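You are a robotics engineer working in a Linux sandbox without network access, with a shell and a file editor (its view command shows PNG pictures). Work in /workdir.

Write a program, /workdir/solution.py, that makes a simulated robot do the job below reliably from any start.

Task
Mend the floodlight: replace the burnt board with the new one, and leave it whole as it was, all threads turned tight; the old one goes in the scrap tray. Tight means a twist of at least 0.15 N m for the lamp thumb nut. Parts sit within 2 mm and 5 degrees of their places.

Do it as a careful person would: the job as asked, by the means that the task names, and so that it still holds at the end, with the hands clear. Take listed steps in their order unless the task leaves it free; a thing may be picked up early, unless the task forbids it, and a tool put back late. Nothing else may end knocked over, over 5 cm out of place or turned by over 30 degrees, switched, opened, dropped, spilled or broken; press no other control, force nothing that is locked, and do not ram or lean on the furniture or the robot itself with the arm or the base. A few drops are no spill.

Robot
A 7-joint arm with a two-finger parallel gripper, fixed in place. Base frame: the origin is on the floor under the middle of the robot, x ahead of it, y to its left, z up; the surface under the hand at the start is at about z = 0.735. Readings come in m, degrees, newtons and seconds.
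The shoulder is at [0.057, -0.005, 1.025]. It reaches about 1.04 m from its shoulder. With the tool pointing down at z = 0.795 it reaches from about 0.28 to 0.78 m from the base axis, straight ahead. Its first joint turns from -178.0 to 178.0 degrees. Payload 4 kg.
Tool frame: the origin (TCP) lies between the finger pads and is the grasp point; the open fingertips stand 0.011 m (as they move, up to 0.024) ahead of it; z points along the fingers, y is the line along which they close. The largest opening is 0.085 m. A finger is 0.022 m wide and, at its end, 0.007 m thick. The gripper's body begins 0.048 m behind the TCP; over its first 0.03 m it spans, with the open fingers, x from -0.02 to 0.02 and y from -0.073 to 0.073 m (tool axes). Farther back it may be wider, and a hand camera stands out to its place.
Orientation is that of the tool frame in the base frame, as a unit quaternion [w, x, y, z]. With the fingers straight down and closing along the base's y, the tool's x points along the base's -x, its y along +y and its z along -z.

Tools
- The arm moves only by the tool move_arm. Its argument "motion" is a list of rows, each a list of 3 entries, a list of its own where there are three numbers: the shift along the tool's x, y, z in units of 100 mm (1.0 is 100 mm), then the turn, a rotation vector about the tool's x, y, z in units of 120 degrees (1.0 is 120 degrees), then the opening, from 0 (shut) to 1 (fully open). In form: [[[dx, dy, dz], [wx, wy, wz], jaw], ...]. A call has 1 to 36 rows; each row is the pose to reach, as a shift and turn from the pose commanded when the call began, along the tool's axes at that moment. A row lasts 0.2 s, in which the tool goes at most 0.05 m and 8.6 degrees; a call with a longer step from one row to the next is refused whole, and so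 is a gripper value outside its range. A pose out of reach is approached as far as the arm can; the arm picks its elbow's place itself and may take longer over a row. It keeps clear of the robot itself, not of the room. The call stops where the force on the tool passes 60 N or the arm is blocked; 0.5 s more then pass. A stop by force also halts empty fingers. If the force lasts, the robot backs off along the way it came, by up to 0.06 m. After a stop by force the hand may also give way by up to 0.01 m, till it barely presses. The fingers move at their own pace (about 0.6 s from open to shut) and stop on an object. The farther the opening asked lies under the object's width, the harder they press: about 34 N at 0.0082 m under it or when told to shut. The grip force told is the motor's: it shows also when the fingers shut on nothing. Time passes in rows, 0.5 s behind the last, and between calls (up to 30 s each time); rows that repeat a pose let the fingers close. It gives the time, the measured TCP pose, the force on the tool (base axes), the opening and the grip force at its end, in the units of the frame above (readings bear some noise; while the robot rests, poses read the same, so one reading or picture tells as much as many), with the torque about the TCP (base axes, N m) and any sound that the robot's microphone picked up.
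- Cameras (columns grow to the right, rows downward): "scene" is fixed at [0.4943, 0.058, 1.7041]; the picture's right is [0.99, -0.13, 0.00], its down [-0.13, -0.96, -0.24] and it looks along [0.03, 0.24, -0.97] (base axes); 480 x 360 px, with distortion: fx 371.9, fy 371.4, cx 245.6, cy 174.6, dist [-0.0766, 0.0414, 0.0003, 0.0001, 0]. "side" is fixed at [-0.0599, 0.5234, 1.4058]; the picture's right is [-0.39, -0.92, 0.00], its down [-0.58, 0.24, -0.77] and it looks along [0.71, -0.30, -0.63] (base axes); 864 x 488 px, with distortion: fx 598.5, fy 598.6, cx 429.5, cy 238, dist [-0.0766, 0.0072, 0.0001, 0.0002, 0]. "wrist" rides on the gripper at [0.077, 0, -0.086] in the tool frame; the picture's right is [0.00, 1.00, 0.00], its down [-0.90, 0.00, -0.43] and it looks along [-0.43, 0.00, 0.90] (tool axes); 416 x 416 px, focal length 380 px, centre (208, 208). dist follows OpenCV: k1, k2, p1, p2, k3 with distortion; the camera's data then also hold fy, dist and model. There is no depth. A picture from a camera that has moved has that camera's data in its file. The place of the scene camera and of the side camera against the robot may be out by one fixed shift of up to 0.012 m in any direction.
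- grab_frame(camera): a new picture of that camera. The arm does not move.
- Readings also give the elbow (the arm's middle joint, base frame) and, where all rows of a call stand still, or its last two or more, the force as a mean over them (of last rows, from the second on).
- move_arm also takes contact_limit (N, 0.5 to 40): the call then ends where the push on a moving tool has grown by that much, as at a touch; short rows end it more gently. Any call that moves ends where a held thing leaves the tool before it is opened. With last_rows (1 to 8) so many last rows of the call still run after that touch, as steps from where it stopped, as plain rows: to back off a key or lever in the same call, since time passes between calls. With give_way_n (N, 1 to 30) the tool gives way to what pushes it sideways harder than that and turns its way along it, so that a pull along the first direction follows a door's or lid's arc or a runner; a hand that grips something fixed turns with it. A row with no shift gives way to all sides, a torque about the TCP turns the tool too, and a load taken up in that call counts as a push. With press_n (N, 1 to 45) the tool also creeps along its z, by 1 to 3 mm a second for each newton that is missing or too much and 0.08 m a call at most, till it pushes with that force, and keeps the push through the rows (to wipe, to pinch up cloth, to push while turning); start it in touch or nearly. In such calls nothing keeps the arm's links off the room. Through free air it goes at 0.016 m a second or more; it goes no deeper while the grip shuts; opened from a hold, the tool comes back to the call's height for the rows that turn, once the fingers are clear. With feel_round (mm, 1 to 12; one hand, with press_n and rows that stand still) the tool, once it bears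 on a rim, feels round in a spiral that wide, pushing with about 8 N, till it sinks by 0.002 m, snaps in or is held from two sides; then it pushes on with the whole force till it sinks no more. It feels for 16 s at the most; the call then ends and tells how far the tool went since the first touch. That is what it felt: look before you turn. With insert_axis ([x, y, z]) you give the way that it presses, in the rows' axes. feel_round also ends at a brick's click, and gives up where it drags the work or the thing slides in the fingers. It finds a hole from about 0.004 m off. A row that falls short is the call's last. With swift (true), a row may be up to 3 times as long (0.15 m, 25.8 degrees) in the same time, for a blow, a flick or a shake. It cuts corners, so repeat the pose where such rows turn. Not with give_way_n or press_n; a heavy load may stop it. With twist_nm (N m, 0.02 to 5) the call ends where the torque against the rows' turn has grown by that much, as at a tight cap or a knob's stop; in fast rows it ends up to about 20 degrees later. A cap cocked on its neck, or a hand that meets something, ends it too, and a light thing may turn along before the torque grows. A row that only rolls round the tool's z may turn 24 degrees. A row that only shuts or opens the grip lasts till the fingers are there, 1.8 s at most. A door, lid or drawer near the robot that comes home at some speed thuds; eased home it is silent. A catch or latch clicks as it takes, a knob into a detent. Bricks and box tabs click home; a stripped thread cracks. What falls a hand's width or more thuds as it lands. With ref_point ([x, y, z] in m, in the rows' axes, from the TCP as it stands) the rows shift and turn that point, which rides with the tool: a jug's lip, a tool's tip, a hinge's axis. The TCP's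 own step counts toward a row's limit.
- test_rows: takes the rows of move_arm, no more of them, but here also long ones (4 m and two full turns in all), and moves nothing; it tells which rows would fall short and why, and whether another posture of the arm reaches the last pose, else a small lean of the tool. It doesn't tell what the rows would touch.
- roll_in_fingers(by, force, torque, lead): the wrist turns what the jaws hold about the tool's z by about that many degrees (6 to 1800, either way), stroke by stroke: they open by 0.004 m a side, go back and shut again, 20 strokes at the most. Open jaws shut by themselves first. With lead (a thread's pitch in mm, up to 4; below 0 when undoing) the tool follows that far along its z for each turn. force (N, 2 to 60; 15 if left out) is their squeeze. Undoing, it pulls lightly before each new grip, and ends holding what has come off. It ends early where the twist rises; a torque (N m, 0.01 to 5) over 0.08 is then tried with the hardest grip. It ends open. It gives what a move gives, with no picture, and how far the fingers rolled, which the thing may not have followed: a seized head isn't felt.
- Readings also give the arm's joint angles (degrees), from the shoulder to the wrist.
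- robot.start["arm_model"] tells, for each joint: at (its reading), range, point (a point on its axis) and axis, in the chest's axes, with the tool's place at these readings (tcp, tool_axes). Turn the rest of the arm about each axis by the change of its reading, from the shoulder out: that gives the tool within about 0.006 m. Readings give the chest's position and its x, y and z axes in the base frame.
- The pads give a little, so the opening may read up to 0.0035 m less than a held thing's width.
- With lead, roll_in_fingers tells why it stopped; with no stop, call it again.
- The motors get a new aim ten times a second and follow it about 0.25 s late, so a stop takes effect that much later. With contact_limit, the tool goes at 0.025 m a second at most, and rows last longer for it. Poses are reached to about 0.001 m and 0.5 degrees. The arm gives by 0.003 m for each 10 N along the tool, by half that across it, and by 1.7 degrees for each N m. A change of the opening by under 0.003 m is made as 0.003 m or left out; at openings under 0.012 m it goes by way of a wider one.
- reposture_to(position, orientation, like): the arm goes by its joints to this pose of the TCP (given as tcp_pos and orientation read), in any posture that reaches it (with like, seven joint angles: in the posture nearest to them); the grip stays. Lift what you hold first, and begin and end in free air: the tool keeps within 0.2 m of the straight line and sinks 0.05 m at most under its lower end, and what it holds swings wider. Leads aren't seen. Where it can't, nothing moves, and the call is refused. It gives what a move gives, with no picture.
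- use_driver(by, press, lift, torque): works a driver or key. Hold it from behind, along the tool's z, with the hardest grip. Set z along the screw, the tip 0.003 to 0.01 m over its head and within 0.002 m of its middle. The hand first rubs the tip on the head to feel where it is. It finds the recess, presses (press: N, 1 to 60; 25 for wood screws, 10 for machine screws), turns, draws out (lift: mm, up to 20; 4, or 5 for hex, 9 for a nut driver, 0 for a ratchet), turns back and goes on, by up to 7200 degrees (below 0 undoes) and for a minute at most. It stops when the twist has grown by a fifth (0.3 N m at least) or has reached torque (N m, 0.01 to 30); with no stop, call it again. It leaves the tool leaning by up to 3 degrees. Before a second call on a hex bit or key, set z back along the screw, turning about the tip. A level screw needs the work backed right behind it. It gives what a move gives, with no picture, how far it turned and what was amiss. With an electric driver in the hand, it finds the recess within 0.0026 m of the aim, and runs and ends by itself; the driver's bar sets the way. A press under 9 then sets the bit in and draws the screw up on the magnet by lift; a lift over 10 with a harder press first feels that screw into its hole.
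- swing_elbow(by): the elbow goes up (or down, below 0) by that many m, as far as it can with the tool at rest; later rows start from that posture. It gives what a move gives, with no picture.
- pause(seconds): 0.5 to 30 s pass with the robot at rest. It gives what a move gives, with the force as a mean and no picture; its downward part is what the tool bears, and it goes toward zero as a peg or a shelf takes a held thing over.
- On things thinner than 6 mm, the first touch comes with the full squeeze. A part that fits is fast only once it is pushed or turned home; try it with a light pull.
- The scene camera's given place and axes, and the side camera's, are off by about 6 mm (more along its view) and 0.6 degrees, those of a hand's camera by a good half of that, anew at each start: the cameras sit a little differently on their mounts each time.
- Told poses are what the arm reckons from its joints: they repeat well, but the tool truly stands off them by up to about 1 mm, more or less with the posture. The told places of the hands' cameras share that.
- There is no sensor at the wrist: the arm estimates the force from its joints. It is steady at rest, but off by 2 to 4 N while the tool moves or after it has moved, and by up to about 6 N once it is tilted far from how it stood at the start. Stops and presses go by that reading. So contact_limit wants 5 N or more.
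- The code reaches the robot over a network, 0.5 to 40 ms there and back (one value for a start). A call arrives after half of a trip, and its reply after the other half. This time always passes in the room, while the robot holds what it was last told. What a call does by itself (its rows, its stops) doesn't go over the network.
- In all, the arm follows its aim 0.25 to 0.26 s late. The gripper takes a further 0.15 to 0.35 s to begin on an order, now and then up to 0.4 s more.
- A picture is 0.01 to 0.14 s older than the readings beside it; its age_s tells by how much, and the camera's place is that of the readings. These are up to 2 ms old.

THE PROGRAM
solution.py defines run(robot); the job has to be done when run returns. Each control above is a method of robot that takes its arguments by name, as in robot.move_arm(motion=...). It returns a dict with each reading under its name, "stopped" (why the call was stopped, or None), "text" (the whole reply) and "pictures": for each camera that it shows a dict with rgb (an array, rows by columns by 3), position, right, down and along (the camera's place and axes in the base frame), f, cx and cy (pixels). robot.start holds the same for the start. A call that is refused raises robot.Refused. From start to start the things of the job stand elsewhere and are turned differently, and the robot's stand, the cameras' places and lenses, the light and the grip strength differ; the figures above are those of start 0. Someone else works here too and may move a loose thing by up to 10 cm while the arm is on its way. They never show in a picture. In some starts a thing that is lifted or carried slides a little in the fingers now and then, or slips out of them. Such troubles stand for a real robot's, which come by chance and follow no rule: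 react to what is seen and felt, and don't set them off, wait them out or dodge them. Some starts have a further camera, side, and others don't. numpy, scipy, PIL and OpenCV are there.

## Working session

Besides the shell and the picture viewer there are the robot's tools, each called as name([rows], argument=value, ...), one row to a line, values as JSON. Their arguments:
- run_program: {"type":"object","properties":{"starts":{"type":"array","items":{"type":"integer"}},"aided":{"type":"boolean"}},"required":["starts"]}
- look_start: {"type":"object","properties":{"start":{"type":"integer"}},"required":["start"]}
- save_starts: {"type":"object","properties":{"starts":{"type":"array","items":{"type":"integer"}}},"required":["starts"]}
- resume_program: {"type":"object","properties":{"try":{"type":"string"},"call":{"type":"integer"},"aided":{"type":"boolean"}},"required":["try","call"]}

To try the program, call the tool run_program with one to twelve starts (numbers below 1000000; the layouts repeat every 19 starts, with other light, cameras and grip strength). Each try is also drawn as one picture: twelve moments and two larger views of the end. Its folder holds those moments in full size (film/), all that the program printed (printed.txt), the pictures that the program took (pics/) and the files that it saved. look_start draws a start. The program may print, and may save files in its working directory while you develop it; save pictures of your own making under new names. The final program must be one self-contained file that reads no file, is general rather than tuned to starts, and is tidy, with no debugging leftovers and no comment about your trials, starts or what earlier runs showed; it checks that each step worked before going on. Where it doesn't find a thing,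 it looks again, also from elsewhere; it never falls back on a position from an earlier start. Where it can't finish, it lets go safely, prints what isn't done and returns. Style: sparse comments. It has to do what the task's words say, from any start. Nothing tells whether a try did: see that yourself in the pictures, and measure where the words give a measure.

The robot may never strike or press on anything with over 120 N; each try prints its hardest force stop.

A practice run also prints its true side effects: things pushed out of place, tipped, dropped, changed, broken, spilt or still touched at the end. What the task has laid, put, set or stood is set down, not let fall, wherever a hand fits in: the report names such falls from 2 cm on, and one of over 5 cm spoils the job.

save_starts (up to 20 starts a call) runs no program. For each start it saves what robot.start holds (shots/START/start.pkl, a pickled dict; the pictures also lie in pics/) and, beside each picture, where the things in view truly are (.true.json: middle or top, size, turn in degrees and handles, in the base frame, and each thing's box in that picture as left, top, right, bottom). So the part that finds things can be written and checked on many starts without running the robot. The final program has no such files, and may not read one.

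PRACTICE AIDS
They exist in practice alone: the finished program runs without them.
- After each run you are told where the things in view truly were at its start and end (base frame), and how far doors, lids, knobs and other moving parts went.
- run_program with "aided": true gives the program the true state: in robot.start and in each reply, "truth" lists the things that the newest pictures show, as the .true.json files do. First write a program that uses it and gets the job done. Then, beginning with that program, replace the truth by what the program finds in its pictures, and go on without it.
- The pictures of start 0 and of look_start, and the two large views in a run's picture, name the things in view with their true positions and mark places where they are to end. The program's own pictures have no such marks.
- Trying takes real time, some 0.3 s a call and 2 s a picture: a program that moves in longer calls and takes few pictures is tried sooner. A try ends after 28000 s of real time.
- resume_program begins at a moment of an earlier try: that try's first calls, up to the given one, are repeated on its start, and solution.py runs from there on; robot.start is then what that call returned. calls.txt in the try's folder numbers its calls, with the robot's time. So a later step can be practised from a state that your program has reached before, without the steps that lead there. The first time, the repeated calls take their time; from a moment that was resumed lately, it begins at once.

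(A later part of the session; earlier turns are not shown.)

```bash
cd /workdir && cat src/2_vision.py
```

```text
# ---------------------------------------------------------------- vision

class View:
    """A picture with the pose of its camera."""

    def __init__(self, picture, cast=None):
        self.told = Pose(picture["position"],
                         Rotation.from_matrix(np.column_stack(
                             [picture[k] for k in ("right", "down", "along")])).as_matrix())
        self.camera = self.told
        self.focal = np.array([picture["f"], picture.get("fy", picture["f"])])
        self.centre = np.array([picture["cx"], picture["cy"]]) - 0.5
        self.dist = np.array(picture.get("dist", np.zeros(5)), float)
        raw = np.asarray(picture["rgb"], np.float32)
        self.image = cv2.GaussianBlur(raw, (0, 0), 0.8)
        self.soft = cv2.GaussianBlur(raw, (0, 0), 1.3)
        self.clear = np.ones(raw.shape[:2], np.float32)
        pixels = self.soft[::3, ::3].reshape(-1, 3)
        plain = (np.ptp(pixels, axis=1) < 0.2 * pixels.mean(1)) & (pixels.mean(1) > 60)
        self.grey = np.median(pixels[plain] if plain.sum() > 200 else pixels, axis=0)
        self.cast = self.grey / self.grey.mean() if cast is None else cast
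        # What lies under the pane shows through it, but hardly changes its greenness.
        green = np.float32(self.image / self.cast @ [-0.87, 1.16, -0.29])
        self.green = np.dstack([np.maximum(green, 0.3 * green - 2)] * 3)
        self.noise, self.green_noise = (float(np.median(norm(np.diff(image, axis=1), axis=2))) + 0.3
                                        for image in (self.image, self.green))

    def project(self, points, camera=None):
        camera = camera or self.camera
        q = (points - camera.p) @ camera.R
        xy = q[..., :2] / np.maximum(q[..., 2:], 5 * MM)
        if self.dist.any():
            k1, k2, p1, p2, k3 = self.dist
            x, y = xy[..., 0], xy[..., 1]
            r2 = np.minimum(x * x + y * y, 1.5)
            k = 1 + r2 * (k1 + r2 * (k2 + r2 * k3))
            xy = np.stack([x * k + 2 * p1 * x * y + p2 * (r2 + 2 * x * x),
                           y * k + p1 * (r2 + 2 * y * y) + 2 * p2 * x * y], -1)
        return xy * self.focal + self.centre

    def footprint(self, z):
        """Where the rays along the picture's border meet the plane at height z."""
        h, w = self.clear.shape
        uv = np.array([(u, v) for u in (0, w / 2, w) for v in (0, h / 2, h)])
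        rays = np.column_stack([(uv - self.centre) / self.focal, np.ones(len(uv))]) @ self.camera.R.T
        return self.camera.p + rays * ((z - self.camera.p[2]) / np.minimum(rays[:, 2], -0.05))[:, None]

    def hide(self, points, margin=3):
        hull = cv2.convexHull(np.round(self.project(points)).astype(np.int32))
        cv2.fillConvexPoly(self.clear, hull, 0)
        cv2.polylines(self.clear, [hull], True, 0, 2 * margin)

    def shows(self, uv):
        return sample(self.clear, uv, cv2.BORDER_CONSTANT) > 0.99

    def is_colour(self, rgb, name):
        r, g, b = np.moveaxis(rgb / self.cast + 1.0, -1, 0)
        light = (r + g + b) / 3 / self.grey.mean()
        if name == "yellow":
            return (b < 0.62 * g) & (g > 0.66 * r) & (g < 1.02 * r)
        if name == "red":
            return (g < 0.64 * r) & (b < 0.66 * r)
        if name == "wood":
            return (b > 0.45 * g) & (b < 0.88 * g) & (g > 0.66 * r) & (g < 0.93 * r)
        if name == "green":
            return (g > 1.035 * r) & (g > 0.512 * (r + b)) & (g < 1.4 * r) & (light > 0.4)
        plain = (np.abs(r - g) < 0.13 * g + 3) & (np.abs(b - g) < 0.13 * g + 3)
        if name == "dark":
            return plain & (light < 0.68)
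        return plain & (light > 0.45)


def sample(image, uv, border=cv2.BORDER_REPLICATE):
    grid = np.ascontiguousarray(uv.reshape(len(uv), -1, 2), np.float32)
    out = cv2.remap(image, grid, None, cv2.INTER_LINEAR, borderMode=border)
    return out.reshape(uv.shape[:-1] + image.shape[2:])


def behind(points, eye, body):
    """Which points the box `body` hides from the eye."""
    ray = eye - points
    ray = np.where(np.abs(ray) < 1e-9, 1e-9, ray)
    a, b = (body[0] - points) / ray, (body[1] - points) / ray
    enter, leave = np.minimum(a, b).max(1), np.maximum(a, b).min(1)
    return (enter < leave) & (enter > 0)


@dataclass
class Edges:
    points: np.ndarray
    normals: np.ndarray
    seen_at: np.ndarray
    offsets: np.ndarray
    weights: np.ndarray
    share_in_view: float


def measure_edges(view, shape, pose, reach):
    """Look across each expected edge, up to `reach` pixels, for the true one."""
    eye = pose.inv().of(view.camera.p)
    sight = unit(eye - shape.points)
    facing = (sight * shape.normals).sum(1)
    wall_pixels = facing * shape.wall * view.focal[0] / norm(eye)
    use = np.where(shape.roles == RIM, (facing <= 0) | (wall_pixels > 6), (shape.roles == MARK) | (facing > 0))
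    for body in shape.bodies:
        own = ((shape.points > body[0] - 2.5 * MM) & (shape.points < body[1] + 2.5 * MM)).all(1)
        use &= own | ~behind(shape.points, eye, body)
    points, normals = shape.points[use], shape.normals[use]
    uv = view.project(pose.of(points))
    along = unit(view.project(pose.of(points + np.cross(UP, normals) * 0.1 * MM)) - uv)
    across = along[:, ::-1] * [1, -1]
    shown = view.shows(uv + 2 * across) & view.shows(uv - 2 * across)
    if not shown.any():
        return Edges(points[shown], uv[shown], uv[shown], np.zeros(0), np.zeros(0), 0.0)
    points, uv, along, across = points[shown], uv[shown], along[shown], across[shown]
    steps = np.arange(-reach - 1, reach + 1.01, 0.5)
    line = uv[:, None] + steps[:, None] * across[:, None]
    image, noise = (view.green, view.green_noise) if shape.glass else (view.image, view.noise)
    profile = sum(sample(image, line + k * along[:, None]) for k in (-1.5, 0, 1.5)) / 3
    slope = norm(profile[:, 2:] - profile[:, :-2], axis=2)
    left, mid, right = slope[:, :-2], slope[:, 1:-1], slope[:, 2:]
    steps = steps[2:-2]
    strength = mid ** 2 / (mid ** 2 + (2.0 * noise) ** 2)
    merit = ((mid >= left) & (mid >= right)) * strength * mid ** 0.35 * np.exp(-(steps / reach) ** 2)
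    i = np.arange(len(points)), merit.argmax(1)
    offsets = steps[i[1]] + 0.25 * (left[i] - right[i]) / np.minimum(left[i] - 2 * mid[i] + right[i], -1e-6)
    offsets = np.clip(offsets, -reach, reach)
    weights = np.where(merit[i] > 0, strength[i], 0.0)
    return Edges(points, across, uv + offsets[:, None] * across, offsets, weights, float(shown.mean()))


def solve(misses, weights, spread, start, scale):
    """Robust least squares; `spread` tells how far each unknown may stray from zero."""
    x = start.copy()
    for _ in range(3):
        r = misses(x)
        jac = np.column_stack([(misses(x + 1e-5 * e) - r) / 1e-5 for e in np.eye(len(x))])
        w = weights / (1 + (r / scale) ** 2) ** 2 / 4.0
        x = x - np.linalg.solve(jac.T @ (jac * w[:, None]) + np.diag(spread ** -2.0),
                                jac.T @ (w * r) + x / spread ** 2)
    return x


def edge_misses(view, edges, pose, camera=None):
    return ((view.project(pose.of(edges.points), camera) - edges.seen_at) * edges.normals).sum(1)


def freedom(xy=20.0, z=0.01, tilt=0.001, yaw=10.0):
    return np.array([xy * MM, xy * MM, z * MM, *np.radians([tilt, tilt, yaw])])


@dataclass
class Sighting:
    pose: Pose
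    edges: float
    colour: float
    share_in_view: float

    @property
    def merit(self):
        return self.edges * self.colour * min(1.0, self.share_in_view / 0.7)

    def good(self, edges=0.55, share=0.55):
        return self.edges > edges and self.colour > (0.4 if self.edges > 0.88 else 0.6) and self.share_in_view > share


def judge(view, shape, pose):
    edges = measure_edges(view, shape, pose, 3)
    if len(edges.points) < 10:
        return Sighting(pose, 0.0, 0.0, 0.0)
    shares = []
    for name, places in shape.colours.items():
        uv = view.project(pose.of(places))
        shown = view.shows(uv)
        shares.append(view.is_colour(sample(view.soft, uv), name)[shown].mean() if shown.any() else 0.0)
    hits = (np.abs(edges.offsets) < 1.1) & (edges.weights > 0.5)
    return Sighting(pose, float(hits.mean()), float(min(shares)), edges.share_in_view)


def fit(view, shape, pose, spread, reaches=(7, 5, 3, 2)):
    """Bring the shape's edges onto those of the picture."""
    d = np.zeros(6)
    for reach in reaches:
        edges = measure_edges(view, shape, pose.nudged(d), reach)
        if len(edges.points) < 10:
            break
        d = solve(lambda x: edge_misses(view, edges, pose.nudged(x)), edges.weights, spread, d, reach / 2)
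    return judge(view, shape, pose.nudged(d))


class TopView:
    """A picture redrawn from above, true to scale on the plane at height z."""

    def __init__(self, view, z, cell, low, high):
        self.z, self.cell, self.low = z, cell, np.asarray(low)
        x, y = np.meshgrid(np.arange(low[0], high[0], cell), np.arange(low[1], high[1], cell))
        uv = view.project(np.stack([x, y, np.full_like(x, z)], -1))
        fine = view.focal[0] * cell / (view.camera.p[2] - z)
        self.image = sample(cv2.GaussianBlur(view.image, (0, 0), max(0.1, 0.35 * fine)), uv)
        self.shown = view.shows(uv)

    def directions(self):
        """Edge directions as doubled angles; their length is near 1 on a clear edge."""
        gx, gy = (cv2.Sobel(self.image, cv2.CV_32F, *d) for d in ((1, 0), (0, 1)))
        xx, yy, xy = (gx * gx).sum(2), (gy * gy).sum(2), (gx * gy).sum(2)
        total = xx + yy + 8 * np.median((xx + yy)[self.shown]) + 100
        inner = cv2.erode(self.shown.astype(np.uint8), np.ones((3, 3), np.uint8))
        return [cv2.GaussianBlur((inner * c / total).astype(np.float32), (0, 0), 0.8)
                for c in (xx - yy, 2 * xy)]


def correlate(field, cells, weights):
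    reach = int(np.abs(cells).max()) + 1
    kernel = np.zeros((2 * reach + 1,) * 2, np.float32)
    index = np.round(cells).astype(int) + reach
    np.add.at(kernel, (index[:, 1], index[:, 0]), weights / len(cells))
    return cv2.filter2D(field, -1, kernel, borderType=cv2.BORDER_CONSTANT)


def candidates(view, shape, z, near=None, radius=1.0, yaw=None, count=4):
    """The likeliest level poses of a shape whose top is at height z."""
    seen = view.footprint(z)[:, :2]
    middle = np.zeros(2) if near is None else near[:2]
    radius += shape.length / 2
    low, high = np.maximum(seen.min(0), middle - radius), np.minimum(seen.max(0), middle + radius)
    cell = max(min(shape.length / 70, 3 * MM), 0.8 * MM, 0.8 * (view.camera.p[2] - z) / view.focal[0])
    if (high - low < 20 * cell).any():
        return []
    top = TopView(view, z, cell, low, high)
    if top.shown.sum() < 100:
        return []
    cos2, sin2 = top.directions()
    paint = {k: (view.is_colour(top.image, k) & top.shown).astype(np.float32) for k in shape.colours}
    upper = (shape.roles != FOOT) & (shape.points[:, 2] > -15 * MM)
    step = np.degrees(3.5 * cell / shape.length)
    yaws = [0.0] if shape.round else np.arange(0, 180, step) if yaw is None else yaw + np.arange(-9, 10, step)
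    best, best_yaw = np.zeros_like(cos2), np.zeros_like(cos2)
    for a in yaws:
        R = turn(UP, a)
        cells = (shape.points[upper] @ R.T)[:, :2] / cell
        nx, ny, _ = (shape.normals[upper] @ R.T).T
        score = correlate(cos2, cells, nx * nx - ny * ny) + correlate(sin2, cells, 2 * nx * ny)
        colour = sum(correlate(paint[k], (places @ R.T)[:, :2] / cell, 1.0) for k, places in shape.colours.items())
        score = np.maximum(score, 0) * (0.15 + colour / len(paint))
        best_yaw[score > best] = a
        best = np.maximum(best, score)
    poses = []
    while len(poses) < count and best.max() > 0.06:
        row, col = np.unravel_index(best.argmax(), best.shape)
        poses.append(level([low[0] + col * cell, low[1] + row * cell, z], float(best_yaw[row, col])))
        cv2.circle(best, (int(col), int(row)), int(shape.width / 5 / cell) + 1, 0, -1)
    return poses


def detect(view, shape, heights, spread, **where):
    """Fitted sightings of a shape, the best one first."""
    found = [fit(view, shape, pose, spread) for z in heights for pose in candidates(view, shape, z, **where)]
    return sorted(found, key=lambda s: -s.merit)


def hide_fingers(view, tool, opening, margin):
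    half, tip = opening / 2, fingertip(opening)
    for side in (-1, 1):
        for x, ys, zs in ((11, (0, 7.5), (0, -39)), (13.5, (2, 14), (-4, -45)), (19, (2, 38), (-27, -50))):
            corners = box_corners((-x * MM, x * MM), side * (half + np.array(ys) * MM), tip + np.array(zs) * MM)
            view.hide(tool.of(corners), margin)


def calibrate(views, lamp):
    """The hand camera's mount error, the lamp's pose and the misfit in pixels, from views of the whole lamp."""
    spread = np.concatenate([freedom(), [6 * MM] * 3, np.radians([0.8] * 3)])
    x, sets = np.zeros(12), []
    for view in views:
        view.camera = view.told
        for seen in detect(view, LAMP, [lamp.p[2]], freedom(z=8, tilt=0.6), near=lamp.p, radius=0.03, yaw=lamp.yaw)[:1]:
            if seen.edges > 0.6:
                sets.append((view, measure_edges(view, LAMP, seen.pose, 2)))
    if len(sets) < 4:
        raise Trouble("the floodlight doesn't show clearly enough")

    def misses(x):
        return np.concatenate([edge_misses(v, e, lamp.nudged(x[:6]), v.told.nudged(x[6:])) for v, e in sets])

    for scales in ((100, 10, 2), (2, 1.2), (1.2,)):
        for scale in scales:
            x = solve(misses, np.concatenate([e.weights for _, e in sets]), spread, x, scale)
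        for view in views:
            view.camera = view.told.nudged(x[6:])
        sets = [(view, measure_edges(view, LAMP, lamp.nudged(x[:6]), 3)) for view in views]
    return x[6:], lamp.nudged(x[:6]), float(np.median(np.abs(misses(x))))
```

```bash
cd /workdir && cat src/3_arm.py
```

```text
# ---------------------------------------------------------------- arm and hand camera

FINGERS_DOWN = np.diag([1.0, -1.0, -1.0])
WIDE_OPEN = 85 * MM


class Slipped(Trouble):
    """The held thing has left the fingers."""


def downward(p, yaw):
    return Pose(p, turn(UP, yaw) @ FINGERS_DOWN)


def hand_points(opening):
    """Points on the undersides of the fingers, the gripper's body and the camera, in the tool frame."""
    outline = ((11, 0, 0), (11, 4, 0), (11, 7.5, 0), (12, 12, 12), (13, 17, 25), (14, 22, 33), (19, 27, 40), (19, 32, 45))
    fingers = [(x, side * (opening / 2 / MM + y), fingertip(opening) / MM - z)
               for side in (-1, 1) for half, y, z in outline for x in np.linspace(-half, half, 6)]
    body = dots(range(-20, 21, 8), range(-66, 67, 6), -62) + dots(range(-38, 101, 6), range(-36, 37, 6), -72)
    return np.array(fingers + body) * MM


class Arm:
    """Moves in the base frame. `aim` is the commanded pose, from which all rows start."""

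    def __init__(self, robot):
        self.robot = robot
        self.reply = robot.start
        self.aim = self.tool
        self.jaw = WIDE_OPEN
        self.load = None
        model = robot.start["arm_model"]
        chest = Pose(robot.start["chest position"], np.transpose(robot.start["chest axes"]))
        base, shoulder, _, elbow, _, wrist, _ = chest.of(model["point"])
        self.shoulder = np.array([*base[:2], shoulder[2]])
        self.reach = norm(elbow - self.shoulder) + norm(wrist - elbow) - 8 * MM
        self.hand_length = norm(chest.of(model["tcp"]) - wrist)

    @property
    def tool(self):
        w, x, y, z = self.reply["orientation"]
        return Pose(self.reply["tcp_pos"], Rotation.from_quat([x, y, z, w]).as_matrix())

    @property
    def opening(self):
        return self.reply["grip_width"]

    def azimuth(self, pose):
        x, y, _ = pose.p - self.shoulder
        return np.degrees(np.arctan2(y, x))

    def spin(self, start, goal):
        """The turn from one yaw to another; the long way round, where the last joint needs it."""
        wrist, spin = self.reply["joint angles"][6], wrap(goal.yaw - start.yaw)
        end = wrist + wrap(start.yaw - self.azimuth(start) - wrist) + spin + self.azimuth(start) - self.azimuth(goal)
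        return spin - 360 * np.sign(end) if abs(end) > 180 and abs(spin) > 10 else spin

    def handy(self, pose):
        """A symmetric thing's pose, the way round that suits the wrist."""
        if abs(wrap(pose.yaw - self.azimuth(pose) - 70)) <= 90:
            return pose
        return pose @ level((0, 0, 0), 180)

    def reaches(self, pose):
        return norm(pose.of([0, 0, -self.hand_length]) - self.shoulder) <= self.reach

    def leaned(self, pose, pivot=0.0):
        """The tool leaned outward as far as the reach needs, about a point ahead of the TCP."""
        point = pose.of([0, 0, pivot])
        axis = unit(np.cross(point - self.shoulder, UP))
        for degrees in np.arange(0, 25, 0.25):
            R = turn(axis, degrees) @ pose.R
            lean = Pose(point - pivot * R[:, 2], R)
            if self.reaches(lean):
                return lean
        raise Trouble("the place is out of reach")

    def pulled_in(self, pose):
        inward = unit((self.shoulder - pose.p) * [1, 1, 0]) * 3 * MM
        for _ in range(300):
            if self.reaches(pose):
                break
            pose = pose.moved(inward)
        return pose

    def path(self, start, goal, stride):
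        spin = self.spin(start, goal)
        rest = Rotation.from_matrix((turn(UP, spin) @ start.R).T @ goal.R).as_rotvec(degrees=True)
        n = int(max(norm(goal.p - start.p) / stride, (abs(spin) + norm(rest)) / 8)) + 1
        return [(Pose(start.p + t * (goal.p - start.p), turn(UP, t * spin) @ start.R @ turn(rest, t)), self.jaw)
                for t in np.arange(1, n + 1) / n]

    def rolling(self, start, degrees, jaw):
        """Rows that only roll the tool; positive is the way that drives a nut down."""
        n = int(np.ceil(abs(degrees) / 23.99))
        return [(start @ level((0, 0, 0), degrees * k / n), jaw) for k in range(1, n + 1)]

    def run(self, rows, **options):
        """Go through rows of (pose, opening); False if something stopped the arm."""
        for first in range(0, len(rows), 36):
            start, motion, turned = self.aim, [], np.zeros(3)
            for self.aim, self.jaw in rows[first:first + 36]:
                step = start.inv() @ self.aim
                short = Rotation.from_matrix(step.R).as_rotvec(degrees=True)
                turned = min(short, short - 360 * unit(short), key=lambda w: norm(w - turned))
                motion.append([(step.p / 0.1).tolist(), (turned / 120).tolist(),
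                               float(np.clip(self.jaw / WIDE_OPEN, 0, 1))])
            goal, self.aim = self.aim, start
            self.reply = self.robot.move_arm(motion=motion, **options)
            stopped = self.reply["stopped"]
            if not stopped:
                self.aim = goal
            elif "row's line" in stopped:
                way = unit(goal.p - start.p)
                self.aim = start.moved(way * ((self.tool.p - start.p) @ way))
            else:
                self.aim = self.tool
            if self.load and not self.holds(self.load.shape):
                lost, self.load = self.load, None
                raise Slipped(f"the {lost.shape.name} slipped out of the fingers")
            if stopped:
                return False
        return True

    def holds(self, shape):
        return -3.5 * MM < self.opening - shape.width < 2.0 * MM

    def is_at(self, goal, distance, degrees):
        miss = goal.inv() @ self.tool
        return norm(miss.p) < distance and Rotation.from_matrix(miss.R).magnitude() < np.radians(degrees)

    def straight_to(self, goal):
        for _ in range(3):
            rows = self.path(self.aim, goal, 0.025 if self.load else 0.04)
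            if self.run(rows + rows[-1:]):
                if self.is_at(goal, 1.6 * MM, 0.8):
                    return True
                self.aim = self.tool
        return self.is_at(goal, 5 * MM, 3)

    def untwist(self, pose):
        """Go by the joints to a pose high over the bench, with the elbow up and the wrist straight."""
        azimuth = float(self.azimuth(pose))
        x, y, z, w = Rotation.from_matrix(pose.R).as_quat().tolist()
        with suppress(self.robot.Refused):
            self.reply = self.robot.reposture_to(position=pose.p.tolist(), orientation=[w, x, y, z],
                                                 like=[azimuth, 20, 0, 80, 0, 80, float(wrap(pose.yaw - azimuth))])
            self.aim = pose if self.is_at(pose, 1.6 * MM, 0.8) else self.tool

    def go(self, goal, jaw=None):
        """A straight move through free air; in another posture, if a joint comes to its end."""
        goal = self.leaned(goal)
        if jaw is not None:
            self.jaw = jaw
        if self.straight_to(goal):
            return
        if min(goal.p[2], self.tool.p[2]) > TABLE_ABOUT + TRAVEL - 15 * MM:
            high = max(goal.p[2], TABLE_ABOUT + OVERVIEW)
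            self.straight_to(self.pulled_in(self.tool.at_height(high)))
            self.untwist(self.pulled_in(goal.at_height(high)))
            if self.straight_to(goal):
                return
        raise Trouble("the arm can't get where it has to")

    def feel_to(self, z, limit=6, gentle=8 * MM):
        """Straight up or down until something is met; returns the way left to go."""
        for _ in range(4):
            before, way = self.tool.p[2], z - self.aim.p[2]
            near = self.aim.at_height(z - np.clip(way, -gentle, gentle))
            rows = self.path(self.aim, near, 10 * MM) + self.path(near, near.at_height(z), 1 * MM)
            if self.run(rows, contact_limit=limit):
                return 0.0
            if abs(self.tool.p[2] - before) < 0.8 * MM:
                break
        return abs(self.tool.p[2] - z)

    def grip(self, jaw):
        self.run([(self.aim, jaw)])

    def tighten(self, degrees, torque):
        """Turn the nut between the fingers; True once the twist has reached the torque."""
        self.reply = self.robot.roll_in_fingers(by=degrees, force=20, torque=torque, lead=PITCH / MM)
        self.aim, self.jaw = self.tool, self.opening
        return "torque asked" in (self.reply["stopped"] or "")

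    def raise_elbow(self):
        self.reply = self.robot.swing_elbow(by=0.3)


class Eye:
    """The hand camera."""

    def __init__(self, robot, arm):
        self.robot, self.arm = robot, arm
        self.mount = arm.tool.inv() @ View(robot.start["pictures"]["wrist"]).told
        self.error = None
        self.cast = None

    def look(self):
        view = View(self.robot.grab_frame(camera="wrist")["pictures"]["wrist"], self.cast)
        view.tool = view.told @ self.mount.inv()
        if self.error is not None:
            view.camera = view.told.nudged(self.error)
        hide_fingers(view, view.tool, self.arm.opening, 10 if self.error is None else 3)
        return view

    def viewpoint(self, p, z, yaw):
        """The tool pose at height z that has the point p in view, clear of the fingers."""
        ahead = (z - p[2] - self.mount.p[2]) * np.tan(np.radians(20)) - self.mount.p[0]
        return self.arm.pulled_in(downward(p, yaw).nudged([ahead, 0, 0, 0, 0, 0]).at_height(z))
```

```bash
cd /workdir && sed -n 1,420p src/4_job.py
```

```text
# ---------------------------------------------------------------- the bench

CELL = 2 * MM
LOOSE = freedom(z=10, tilt=6)


@dataclass(eq=False)
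class Part:
    shape: Shape
    seat: Pose          # its place on the lamp
    pose: Pose          # where it was last known to be
    tips: float         # how far over its underside the fingertips are to end
    ledge: float = 0.0  # the height of what stands out under it on the lamp
    hold: Pose = None   # its pose in the tool frame while it is held
    spot: Pose = None   # where it is to be parked
    tight: bool = False

    @property
    def seated(self):
        return norm(self.pose.p - self.seat.p) < 2.5 * MM and self.pose.tilt < 3

    @property
    def on_studs(self):
        rise = self.pose.p[2] - self.seat.p[2]
        return gap_xy(self.pose, self.seat) < 5 * MM and rise > -4 * MM

    @property
    def parked(self):
        return gap_xy(self.pose, self.spot) < 10 * MM and self.pose.tilt < 4


class Bench:
    """Finds the things on the table and remembers where they are."""

    def __init__(self, robot):
        self.robot = robot
        self.arm = Arm(robot)
        self.eye = Eye(robot, self.arm)
        self.table = TABLE_ABOUT
        self.lamp = self.rack = self.tray = None
        self.parts = []
        self.grid = np.stack(np.meshgrid(*[np.arange(-0.32, 0.32, CELL)] * 2, [-FRAME_TOP]), -1)[:, :, 0]
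        self.bare = np.zeros(self.grid.shape[:2], np.uint8)

    def rise(self):
        arm = self.arm
        if arm.aim.p[2] < self.table + TRAVEL - 5 * MM:
            arm.go(arm.aim.at_height(self.table + TRAVEL))

    def travel(self, goal, jaw=None):
        """Up, across above everything on the bench, and down by feel; False if something is in the way."""
        arm, safe = self.arm, self.table + TRAVEL
        if goal.p[2] > safe - 5 * MM:
            self.rise()
            arm.go(goal, jaw)
            return True
        near = gap_xy(arm.aim, goal) < 6 * MM and abs(wrap(goal.yaw - arm.aim.yaw)) < 6
        if not near:
            self.rise()
        if not near or arm.aim.p[2] > goal.p[2] + 6 * MM:
            arm.go(goal.at_height(arm.aim.p[2] if near else safe), jaw)
            if arm.feel_to(goal.p[2], 8, 0):
                return False
        if gap_xy(arm.aim, goal) > 1 * MM or abs(arm.aim.p[2] - goal.p[2]) > 1 * MM:
            arm.go(goal, jaw)
        return True

    def look_at(self, p, height, yaw):
        """A view of the place p; past the held part, if there is one."""
        load = self.arm.load
        if load:
            p = level(p, yaw).of([0, 0.11 * np.sign(wrap(self.arm.azimuth(Pose(p)) - yaw + 180)), 0])
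        self.travel(self.eye.viewpoint(p, self.table + height, yaw), None if load else WIDE_OPEN)
        view = self.eye.look()
        if load:
            view.hide((view.tool @ load.hold).of(load.shape.corners(1 * MM)))
        return view

    def looks_around(self, guess):
        """Views of the guessed place from several sides, then of the rest of the bench."""
        bench = [self.lamp.of([x, y, -FRAME_TOP]) for x, y in ((0.17, 0), (0, 0.12), (-0.17, 0), (0, -0.05))]
        sides = (70, -20, -110)
        places = [(guess.p, side) for side in sides if guess is not None] + [(p, side) for side in sides for p in bench]
        for p, side in places:
            yield self.look_at(p, OVERVIEW, self.arm.azimuth(Pose(p)) + side)

    def find_lamp(self):
        arm, top = self.arm, self.table + FRAME_TOP
        home = arm.aim
        guesses = [s for picture in self.robot.start["pictures"].values()
                   for s in detect(View(picture), LAMP, [top], freedom(z=5))]
        arm.untwist(downward(home.p, arm.azimuth(home) + 100))
        for side in (130, 75, 20, -35, -90, -145, None):
            guesses = sorted((s for s in guesses if s.edges > 0.6 and s.share_in_view > 0.4), key=lambda s: -s.edges)
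            for guess in guesses[:3]:
                pose = arm.handy(guess.pose.at_height(top))
                arm.go(self.eye.viewpoint(pose.p, max(home.p[2], self.table + 0.32), pose.yaw))
                view = self.eye.look()
                for seen in detect(view, LAMP, [top], freedom(z=5), near=pose.p, radius=0.12)[:1]:
                    if seen.good(0.68):
                        self.lamp = arm.handy(seen.pose.at_height(top))
                        self.eye.cast = view.cast
                        return
            if side is not None:
                arm.go(downward(home.p, arm.azimuth(home) + side))
                fixed = View(self.robot.grab_frame(camera="scene")["pictures"]["scene"])
                guesses = [s for view in (self.eye.look(), fixed) for s in detect(view, LAMP, [top], freedom(z=5))]
        raise Trouble("the floodlight can't be found")

    def measure_lamp(self):
        """Views from three sides tell the lamp's place and the camera's error; a touch tells the height."""
        arm, views = self.arm, []
        for height, forward, sides in ((OVERVIEW, 40 * MM, (0, -90, -180)), (TRAVEL, 0, (-180, -90, 0))):
            for side in sides:
                over = self.lamp.of([0, 0 if side == -90 else forward, height - FRAME_TOP])
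                arm.go(arm.pulled_in(downward(over, self.lamp.yaw + side)))
                views.append(self.eye.look())
        _, lamp, _ = calibrate(views, self.lamp)
        opening = 40 * MM
        touch = downward(lamp.p + UP * fingertip(opening), lamp.yaw)
        arm.go(touch.moved(UP * 22 * MM), opening)
        if not arm.feel_to(touch.p[2] - 10 * MM, gentle=18 * MM):
            raise Trouble("the floodlight's frame isn't where it was seen")
        top = arm.tool.p[2] - fingertip(arm.opening)
        self.table = top - FRAME_TOP
        self.rise()
        self.eye.error, lamp, residual = calibrate(views, lamp.at_height(top))
        if residual > 1.2:
            raise Trouble("the views of the floodlight don't agree")
        self.lamp = level(lamp.at_height(top).p, lamp.yaw)
        return views[:3]

    def find_tray(self, views):
        for view in views:
            for seen in detect(view, TRAY, [self.table + TRAY.height], freedom())[:1]:
                if seen.good(0.72) or seen.good(0.9, 0.42):
                    self.tray = self.arm.handy(seen.pose)
                    return
        raise Trouble("the scrap tray can't be found")

    def find_rack(self, view, board):
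        """The parts rest that the new board lies across; its long edges leave it free to slide in a fit."""
        top = self.table + RACK.height
        view.hide(board.of(NEW_BOARD.corners(1 * MM)))
        axes = [board.at_height(top) @ level((0, 0, 0), 90)] + candidates(view, RACK, top, count=1)
        seen = max((fit(view, RACK, axis @ level((x * MM, 0, 0)), freedom(), (9, 7, 5, 3, 2))
                    for axis in axes for x in range(-120, 121, 15)),
                   key=lambda s: s.edges * s.share_in_view * s.colour)
        if seen.good(0.75, 0.4):
            self.rack = seen.pose

    def ground(self, pose):
        """What lies under a place: the height that carries a plate, and the height of the floor."""
        for thing, shape, rest, floor in ((self.tray, TRAY, TRAY_FLOOR, TRAY_FLOOR),
                                          (self.rack, RACK, RACK_TOP, RACK_FLOOR)):
            if thing and shape.covers(thing, pose.p):
                return self.table + rest, self.table + floor
        return self.table, self.table

    def possible(self, part, pose):
        """Neither inside the lamp nor where the part's twin is."""
        inside = FRAME.covers(self.lamp, pose.p) and pose.p[2] < min(part.seat.p[2], self.table + FRAME_TOP) - 8 * MM
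        twins = [other for other in self.parts if other is not part and other.shape is part.shape]
        return not inside and all(gap_xy(pose, twin.pose) > 12 * MM for twin in twins)

    def settled(self, part, view, seen):
        """The seen pose laid level on what is under it, if the picture bears that out."""
        shape, pose = part.shape, seen.pose
        levels = [z + shape.height for z in (*self.ground(pose), self.table, self.table + RACK_TOP)]
        for z in [part.seat.p[2]] if gap_xy(pose, part.seat) < 6 * MM else levels:
            rise = pose.p[2] - z
            if pose.tilt < 15 and abs(rise) < 6 * MM:
                along_ray = pose.p + (view.camera.p - pose.p) * rise / (pose.p[2] - view.camera.p[2])
                flat = fit(view, shape, level(along_ray, pose.yaw), freedom(), (4, 3, 2))
                if flat.edges > seen.edges - 0.12 or pose.tilt < (4 if shape.round else 2) and abs(rise) < 2.5 * MM:
                    return flat.pose
        return pose

    def sight(self, part, view, radius=0.13):
        """Bring the part's pose up to date from this view; False if it doesn't show."""
        shape = part.shape
        found = [fit(view, shape, part.pose, LOOSE)]
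        if not (found[0].good(0.7) and norm(found[0].pose.p - part.pose.p) < 6 * MM):
            found += detect(view, shape, [self.table + shape.height + z for z in (0, RACK_TOP)], LOOSE,
                            near=part.pose.p, radius=radius, count=3)
            found += detect(view, shape, [part.seat.p[2], self.table + STUD_TOP + shape.height], LOOSE,
                            near=self.lamp.p, radius=0.05, count=2)
        found = [s for s in found if s.good(0.62) and self.possible(part, s.pose)]
        if not found:
            return False
        pose = self.settled(part, view, max(found, key=lambda s: s.merit))
        period = 1 if shape.round else 180
        part.pose = pose @ level((0, 0, 0), period * round((part.pose.yaw - pose.yaw) / period))
        return True

    def locate(self, part):
        """Look for the part where it last was, and then all round."""
        near = self.look_at(part.pose.p, TRAVEL, self.arm.handy(part.pose).yaw)
        if not (self.sight(part, near, 0.2) or any(self.sight(part, view, 1.0) for view in self.looks_around(part.pose))):
            raise Trouble(f"the {part.shape.name} can't be found")

    def overlap(self, points, but=None):
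        """How deep the points reach into the things on the bench, taken as upright boxes; below 0 if clear."""
        boxes = [(self.lamp, 0, 0, 77, 36, 6), (self.lamp, 0, 0, 60, 30, 38)]
        for side in (-1, 1):
            boxes += [(self.lamp, 50 * side, 0, 3, 3, 88),
                      (self.tray, 83 * side, 0, 2, 50, 24), (self.tray, 0, 48 * side, 85, 2, 24),
                      (self.rack, 0, 30 * side, 145, 3, 12)]
        boxes = [(pose, np.array(sizes) * MM) for pose, *sizes in boxes if pose]
        boxes += [(part.pose, [0, 0, part.shape.length / 2, part.shape.width / 2, part.pose.p[2] - self.table])
                  for part in self.parts if part is not but]
        depth = -5 * MM
        for pose, (x, y, half_x, half_y, height) in boxes:
            inside = [half_x + 1 * MM, half_y + 1 * MM] - np.abs(pose.inv().of(points)[:, :2] - [x, y])
            depth = max(depth, np.minimum(inside.min(1), self.table + height - points[:, 2]).max())
        return depth

    def map_table(self, view):
        """Mark the bare table round the lamp, on a grid in the lamp's axes."""
        uv = view.project(self.lamp.of(self.grid))
        image = sample(view.soft, uv)
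        shade = np.log(cv2.GaussianBlur(image.mean(2), (0, 0), 1) + 5)
        slope = np.hypot(*[cv2.Sobel(shade, cv2.CV_32F, *d) / 8 for d in ((1, 0), (0, 1))])
        plain = view.shows(uv) & view.is_colour(image, "grey") & (slope < 0.022)
        square = np.ones((3, 3), np.uint8)
        _, regions = cv2.connectedComponents(cv2.erode(plain.astype(np.uint8), square), connectivity=4)
        counts = np.bincount(regions[(np.abs(self.grid[..., :2]) < [0.11, 0.09]).all(-1)])
        self.bare |= cv2.dilate(np.uint8(np.isin(regions, 1 + np.flatnonzero(counts[1:] > 150))), square)

    def is_bare(self, points):
        cells = (self.lamp.inv().of(points) - self.grid[0, 0])[:, :2] / CELL
        return sample(self.bare, cells, cv2.BORDER_CONSTANT).all()

    def table_spot(self, part):
        """A bare place near the lamp, on the robot's side if it can be, with room for the hand."""
        shape, world = part.shape, self.lamp.of(self.grid)
        x, y = self.grid[..., 0], self.grid[..., 1] * np.sign(self.lamp.inv().of(self.arm.shoulder)[1])
        distance = norm((world - self.arm.shoulder)[..., :2], axis=-1)
        for view in chain([None], self.looks_around(None)):
            if view:
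                self.map_table(view)
            bare = self.bare.copy()
            for other in self.parts:
                for pose in filter(None, (other.pose if other is not part else None, other.spot)):
                    bare[other.shape.covers(pose, world, 6 * MM)] = 0
            for margin, side in ((20 * MM, y), (14 * MM, y), (14 * MM, np.abs(y))):
                half = np.array([shape.width / 2 + margin, shape.length / 2 + margin / 2])
                free = cv2.erode(bare, np.ones(2 * (half / CELL).astype(int) + 1, np.uint8), borderValue=0) > 0
                free &= (side > 80 * MM + shape.width / 2) | (np.abs(x) > 0.19) & (side > 0)
                free &= (distance > 0.26) & (distance < 0.68)
                if free.any():
                    best = np.where(free, np.hypot(x, 1.5 * y) + 0.3 * distance, np.inf).argmin()
                    return level(world.reshape(-1, 3)[best] + UP * shape.height, self.lamp.yaw)
        raise Trouble(f"there is no free place for the {shape.name}")

    def rack_spots(self, board):
        """Places on the parts rest that leave room for the fingers beside the new board."""
        if self.rack is None:
            return []
        way = np.sign(self.rack.inv().of(board.p)[0])
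        spots = [self.arm.handy(self.rack @ level((way * x * MM, 0, 0), 90)) for x in (-117, -44, 29)]
        return [s for s in spots if gap_xy(s, board) > 70 * MM and self.overlap(s.of(FRAME.points) + UP * 10 * MM) < 0
                and self.arm.reaches(downward(s.p + UP * 60 * MM, 0))]


# ---------------------------------------------------------------- the job

STROKE = 288
NUT_OPENING = 34 * MM
NUT_LIGHT_GRIP = 21.5 * MM
TIGHT = 0.3
NUDGES = np.array([(0, 0), (0, 0), (1.2, 0), (-1.2, 0), (0, 1.2), (0, -1.2), (2.2, 0), (-2.2, 0)]) * MM


@dataclass
class Grasp:
    tool: Pose
    opening: float
    overlap: float
    cost: float


class Repair(Bench):
    def survey(self):
        self.find_lamp()
        views = self.measure_lamp()
        seat, plates = self.lamp.at_height(self.table + SINK_TOP), []
        for shape, tips in ((BURNT_BOARD, -7), (SPACER, -6), (REFLECTOR, 1.5), (PANE, -6.5), (FRAME, -6)):
            ledge = seat.p[2] if plates and plates[-1].shape.width > shape.width else self.table + FIN_TOP
            seat = seat.moved(UP * shape.height)
            plates.append(Part(shape, seat, seat, tips * MM, ledge))
        self.burnt, *self.covers = plates
        seats = [self.lamp.nudged([x, 0, NUT.height, 0, 0, 0]) for x in (STUD_OFFSET, -STUD_OFFSET)]
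        self.nuts = [Part(NUT, seat, seat, 2 * MM) for seat in seats]
        self.board = Part(NEW_BOARD, self.burnt.seat, self.lamp, self.burnt.tips, self.burnt.ledge)
        self.parts = plates + self.nuts + [self.board]

        self.find_tray(chain(views, self.looks_around(None)))
        if not any(self.sight(self.board, view, 1.0) for view in chain(views[:0:-1], self.looks_around(None))):
            raise Trouble("the new board can't be found")
        between = (2 * self.board.pose.p + self.lamp.at_height(self.table).p) / 3
        views.append(self.look_at(between, OVERVIEW, self.board.pose.yaw))
        self.sight(self.board, views[-1])
        self.find_rack(views[-1], self.board.pose)
        for view in views:
            self.map_table(view)

        spacer, reflector, pane, frame = self.covers
        self.board.spot, spots = self.board.pose, self.rack_spots(self.board.pose)
        for part in [frame, pane, spacer, reflector] + self.nuts:
            part.spot = spots.pop(0).moved(UP * part.shape.height) if spots else self.table_spot(part)

    # ---- picking up

    def best_grasp(self, part, pose, failed=()):
        """The way of gripping a part at `pose` that has most room; across its middle, if it can be."""
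        shape, arm = part.shape, self.arm
        tip, floor = fingertip(shape.width), min(self.ground(pose)[1], pose.p[2] - shape.height)
        if part.on_studs:
            floor = part.ledge + len(failed) * MM
        if shape.round:
            ways = [(spin, 0, lift) for spin in range(-180, 180, 15) for lift in (0, 7)]
        else:
            ways = [(spin, along, lift) for spin in (0, 180) for along in (0, 10, -10, 20, -20, 40, -40)
                    for lift in (0, max(0.0, 0.8 - part.tips / MM))]
        grasps = []
        for spin, along, lift in ways:
            tool = pose @ downward([along * MM, 0, part.tips + lift * MM - shape.height + tip], spin)
            side = wrap(tool.yaw - arm.azimuth(tool))
            if abs(side) > 165:
                continue
            tool = arm.leaned(tool.moved(UP * 45 * MM), tip).moved(-UP * 45 * MM)
            tool = self.clear_of_floor(tool, shape, floor)
            tried = sum(gap_xy(tool, other) < 6 * MM and abs(wrap(tool.yaw - other.yaw)) < 25 for other in failed)
            for play in (9, 5):
                opening = shape.width + play * MM
                overlap = 0.0 if part.on_studs else self.overlap(tool.of(hand_points(opening)), part)
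                cost = (max(overlap, 20 * overlap) / MM + 0.3 * abs(along) + 0.7 * lift - play + 5 * tried ** 2
                        + abs(wrap(tool.yaw - self.lamp.yaw)) / 90 + abs(wrap(tool.yaw - arm.aim.yaw)) / 200)
                grasps.append(Grasp(tool, opening, overlap, cost))
        return min(grasps, key=lambda g: g.cost)

    def clear_of_floor(self, tool, shape, floor):
        half = shape.width / 2 + 4 * MM
        lowest = tool.of(box_corners((-11 * MM, 11 * MM), (-half, half), [fingertip(shape.width)]))[:, 2].min()
        return tool.moved(UP * max(0.0, floor + 0.7 * MM - lowest))

    def drag_clear(self, part):
        """Draw a plate that the hand can't get round to a freer place, with the fingertips on it."""
        arm, shape, opening = self.arm, part.shape, 21 * MM
        hand, tip = hand_points(opening), fingertip(opening)
        outline = part.pose.of(shape.points[shape.roles == RIM])
        tools = [downward(part.pose.p + UP * tip, part.pose.yaw + spin) for spin in (-90, 90, -60, 60, -120, 120)]
        tool = min(tools, key=lambda t: self.overlap(t.of(hand), part) / MM + (abs(wrap(t.yaw - arm.azimuth(t))) > 165))
        ahead = np.degrees(np.arctan2(*(part.pose.p - self.lamp.p)[1::-1]))
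        shifts = [turn(UP, ahead + a)[:, 0] * d * MM for d in (30, 45, 60, 80) for a in (0, 30, -30, 60, -60, 90, -90)]
        for shift in shifts:
            swept = np.vstack([outline + t * shift for t in (0.5, 0.75, 1)]) - UP * (shape.height - 1 * MM)
            if self.overlap(swept, part) < 1 * MM and self.best_grasp(part, part.pose.moved(0.7 * shift)).overlap < 0:
                if self.is_bare(part.pose.moved(shift).p[None]):
                    break
        else:
            shift = shifts[0]
        if self.travel(tool.moved(UP * 15 * MM), opening):
            on_top = arm.feel_to(self.ground(part.pose)[1] + tip + 1.5 * MM, 6, 25 * MM)
            start = arm.aim.moved(-UP * 2 * MM * bool(on_top))
            arm.run([(start, opening)] + arm.path(start, start.moved(shift), 4 * MM))
        self.rise()
        self.locate(part)

    def pick_up(self, part):
        arm, shape, failed = self.arm, part.shape, []
        for _ in range(10):
            expected = part.seat if part.seated else part.pose
            grasp = self.best_grasp(part, expected, failed)
            if grasp.overlap > 1 * MM and not shape.round and part.pose.p[2] < self.table + SINK_TOP:
                self.drag_clear(part)
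                continue
            hover = max(part.pose.p[2] + 15 * MM, self.table + 38 * MM) + fingertip(grasp.opening)
            self.travel(grasp.tool.at_height(hover), grasp.opening)
            if not self.sight(part, self.eye.look()):
                self.locate(part)
                continue
            found = part.seat if part.seated else part.pose
            change = expected.inv() @ found
            if norm(change.p) > 4 * MM or abs(change.yaw) > 3 or change.tilt > (8 if shape.round else 2):
                continue
            tool = Pose(grasp.tool.p + found.p - expected.p, turn(UP, change.yaw) @ grasp.tool.R)
            arm.go(tool.at_height(arm.aim.p[2]), grasp.opening)
            if arm.feel_to(tool.p[2], 8, 4 * MM) < 1.5 * MM:
                seen = fit(self.eye.look(), shape, part.pose, freedom(z=1, tilt=1))
                if seen.good(0.45, 0.4) and gap_xy(seen.pose, part.pose) < 3 * MM:
                    arm.grip(0)
                    if arm.holds(shape):
                        return self.lift(part, seen.pose, grasp.opening)
                    arm.grip(grasp.opening)
            failed.append(tool)
            arm.go(arm.aim.at_height(hover))
        raise Trouble(f"the {shape.name} can't be gripped")

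    def lift(self, part, pose, opening):
        arm = self.arm
        if part.shape.round:
            pose = pose @ level((0, 0, 0), arm.tool.yaw - pose.yaw)
        hold = arm.tool.inv() @ pose
        arm.load, part.hold = part, hold.moved([0, -hold.p[1], 0])
        if pose.p[2] > self.table + SINK_TOP:
            if arm.feel_to(self.table + TRAVEL, 18, 0) > 10 * MM:
                arm.feel_to(arm.aim.p[2] - 60 * MM, 6, 0)
                self.release(part, pose)
                raise Slipped(f"the {part.shape.name} jams on the studs")
        else:
            arm.go(arm.aim.moved(UP * 20 * MM))
            self.rise()

    def check_hold(self, part):
        """Measure how the part sits in the fingers; returns the view, with the part masked."""
        view, shape = self.eye.look(), part.shape
        start, reaches = view.tool @ part.hold, (10, 6, 4, 2)
        spread = np.array([8 * MM, 2 * MM, 3 * MM, *np.radians([3, 8, 3])])
```

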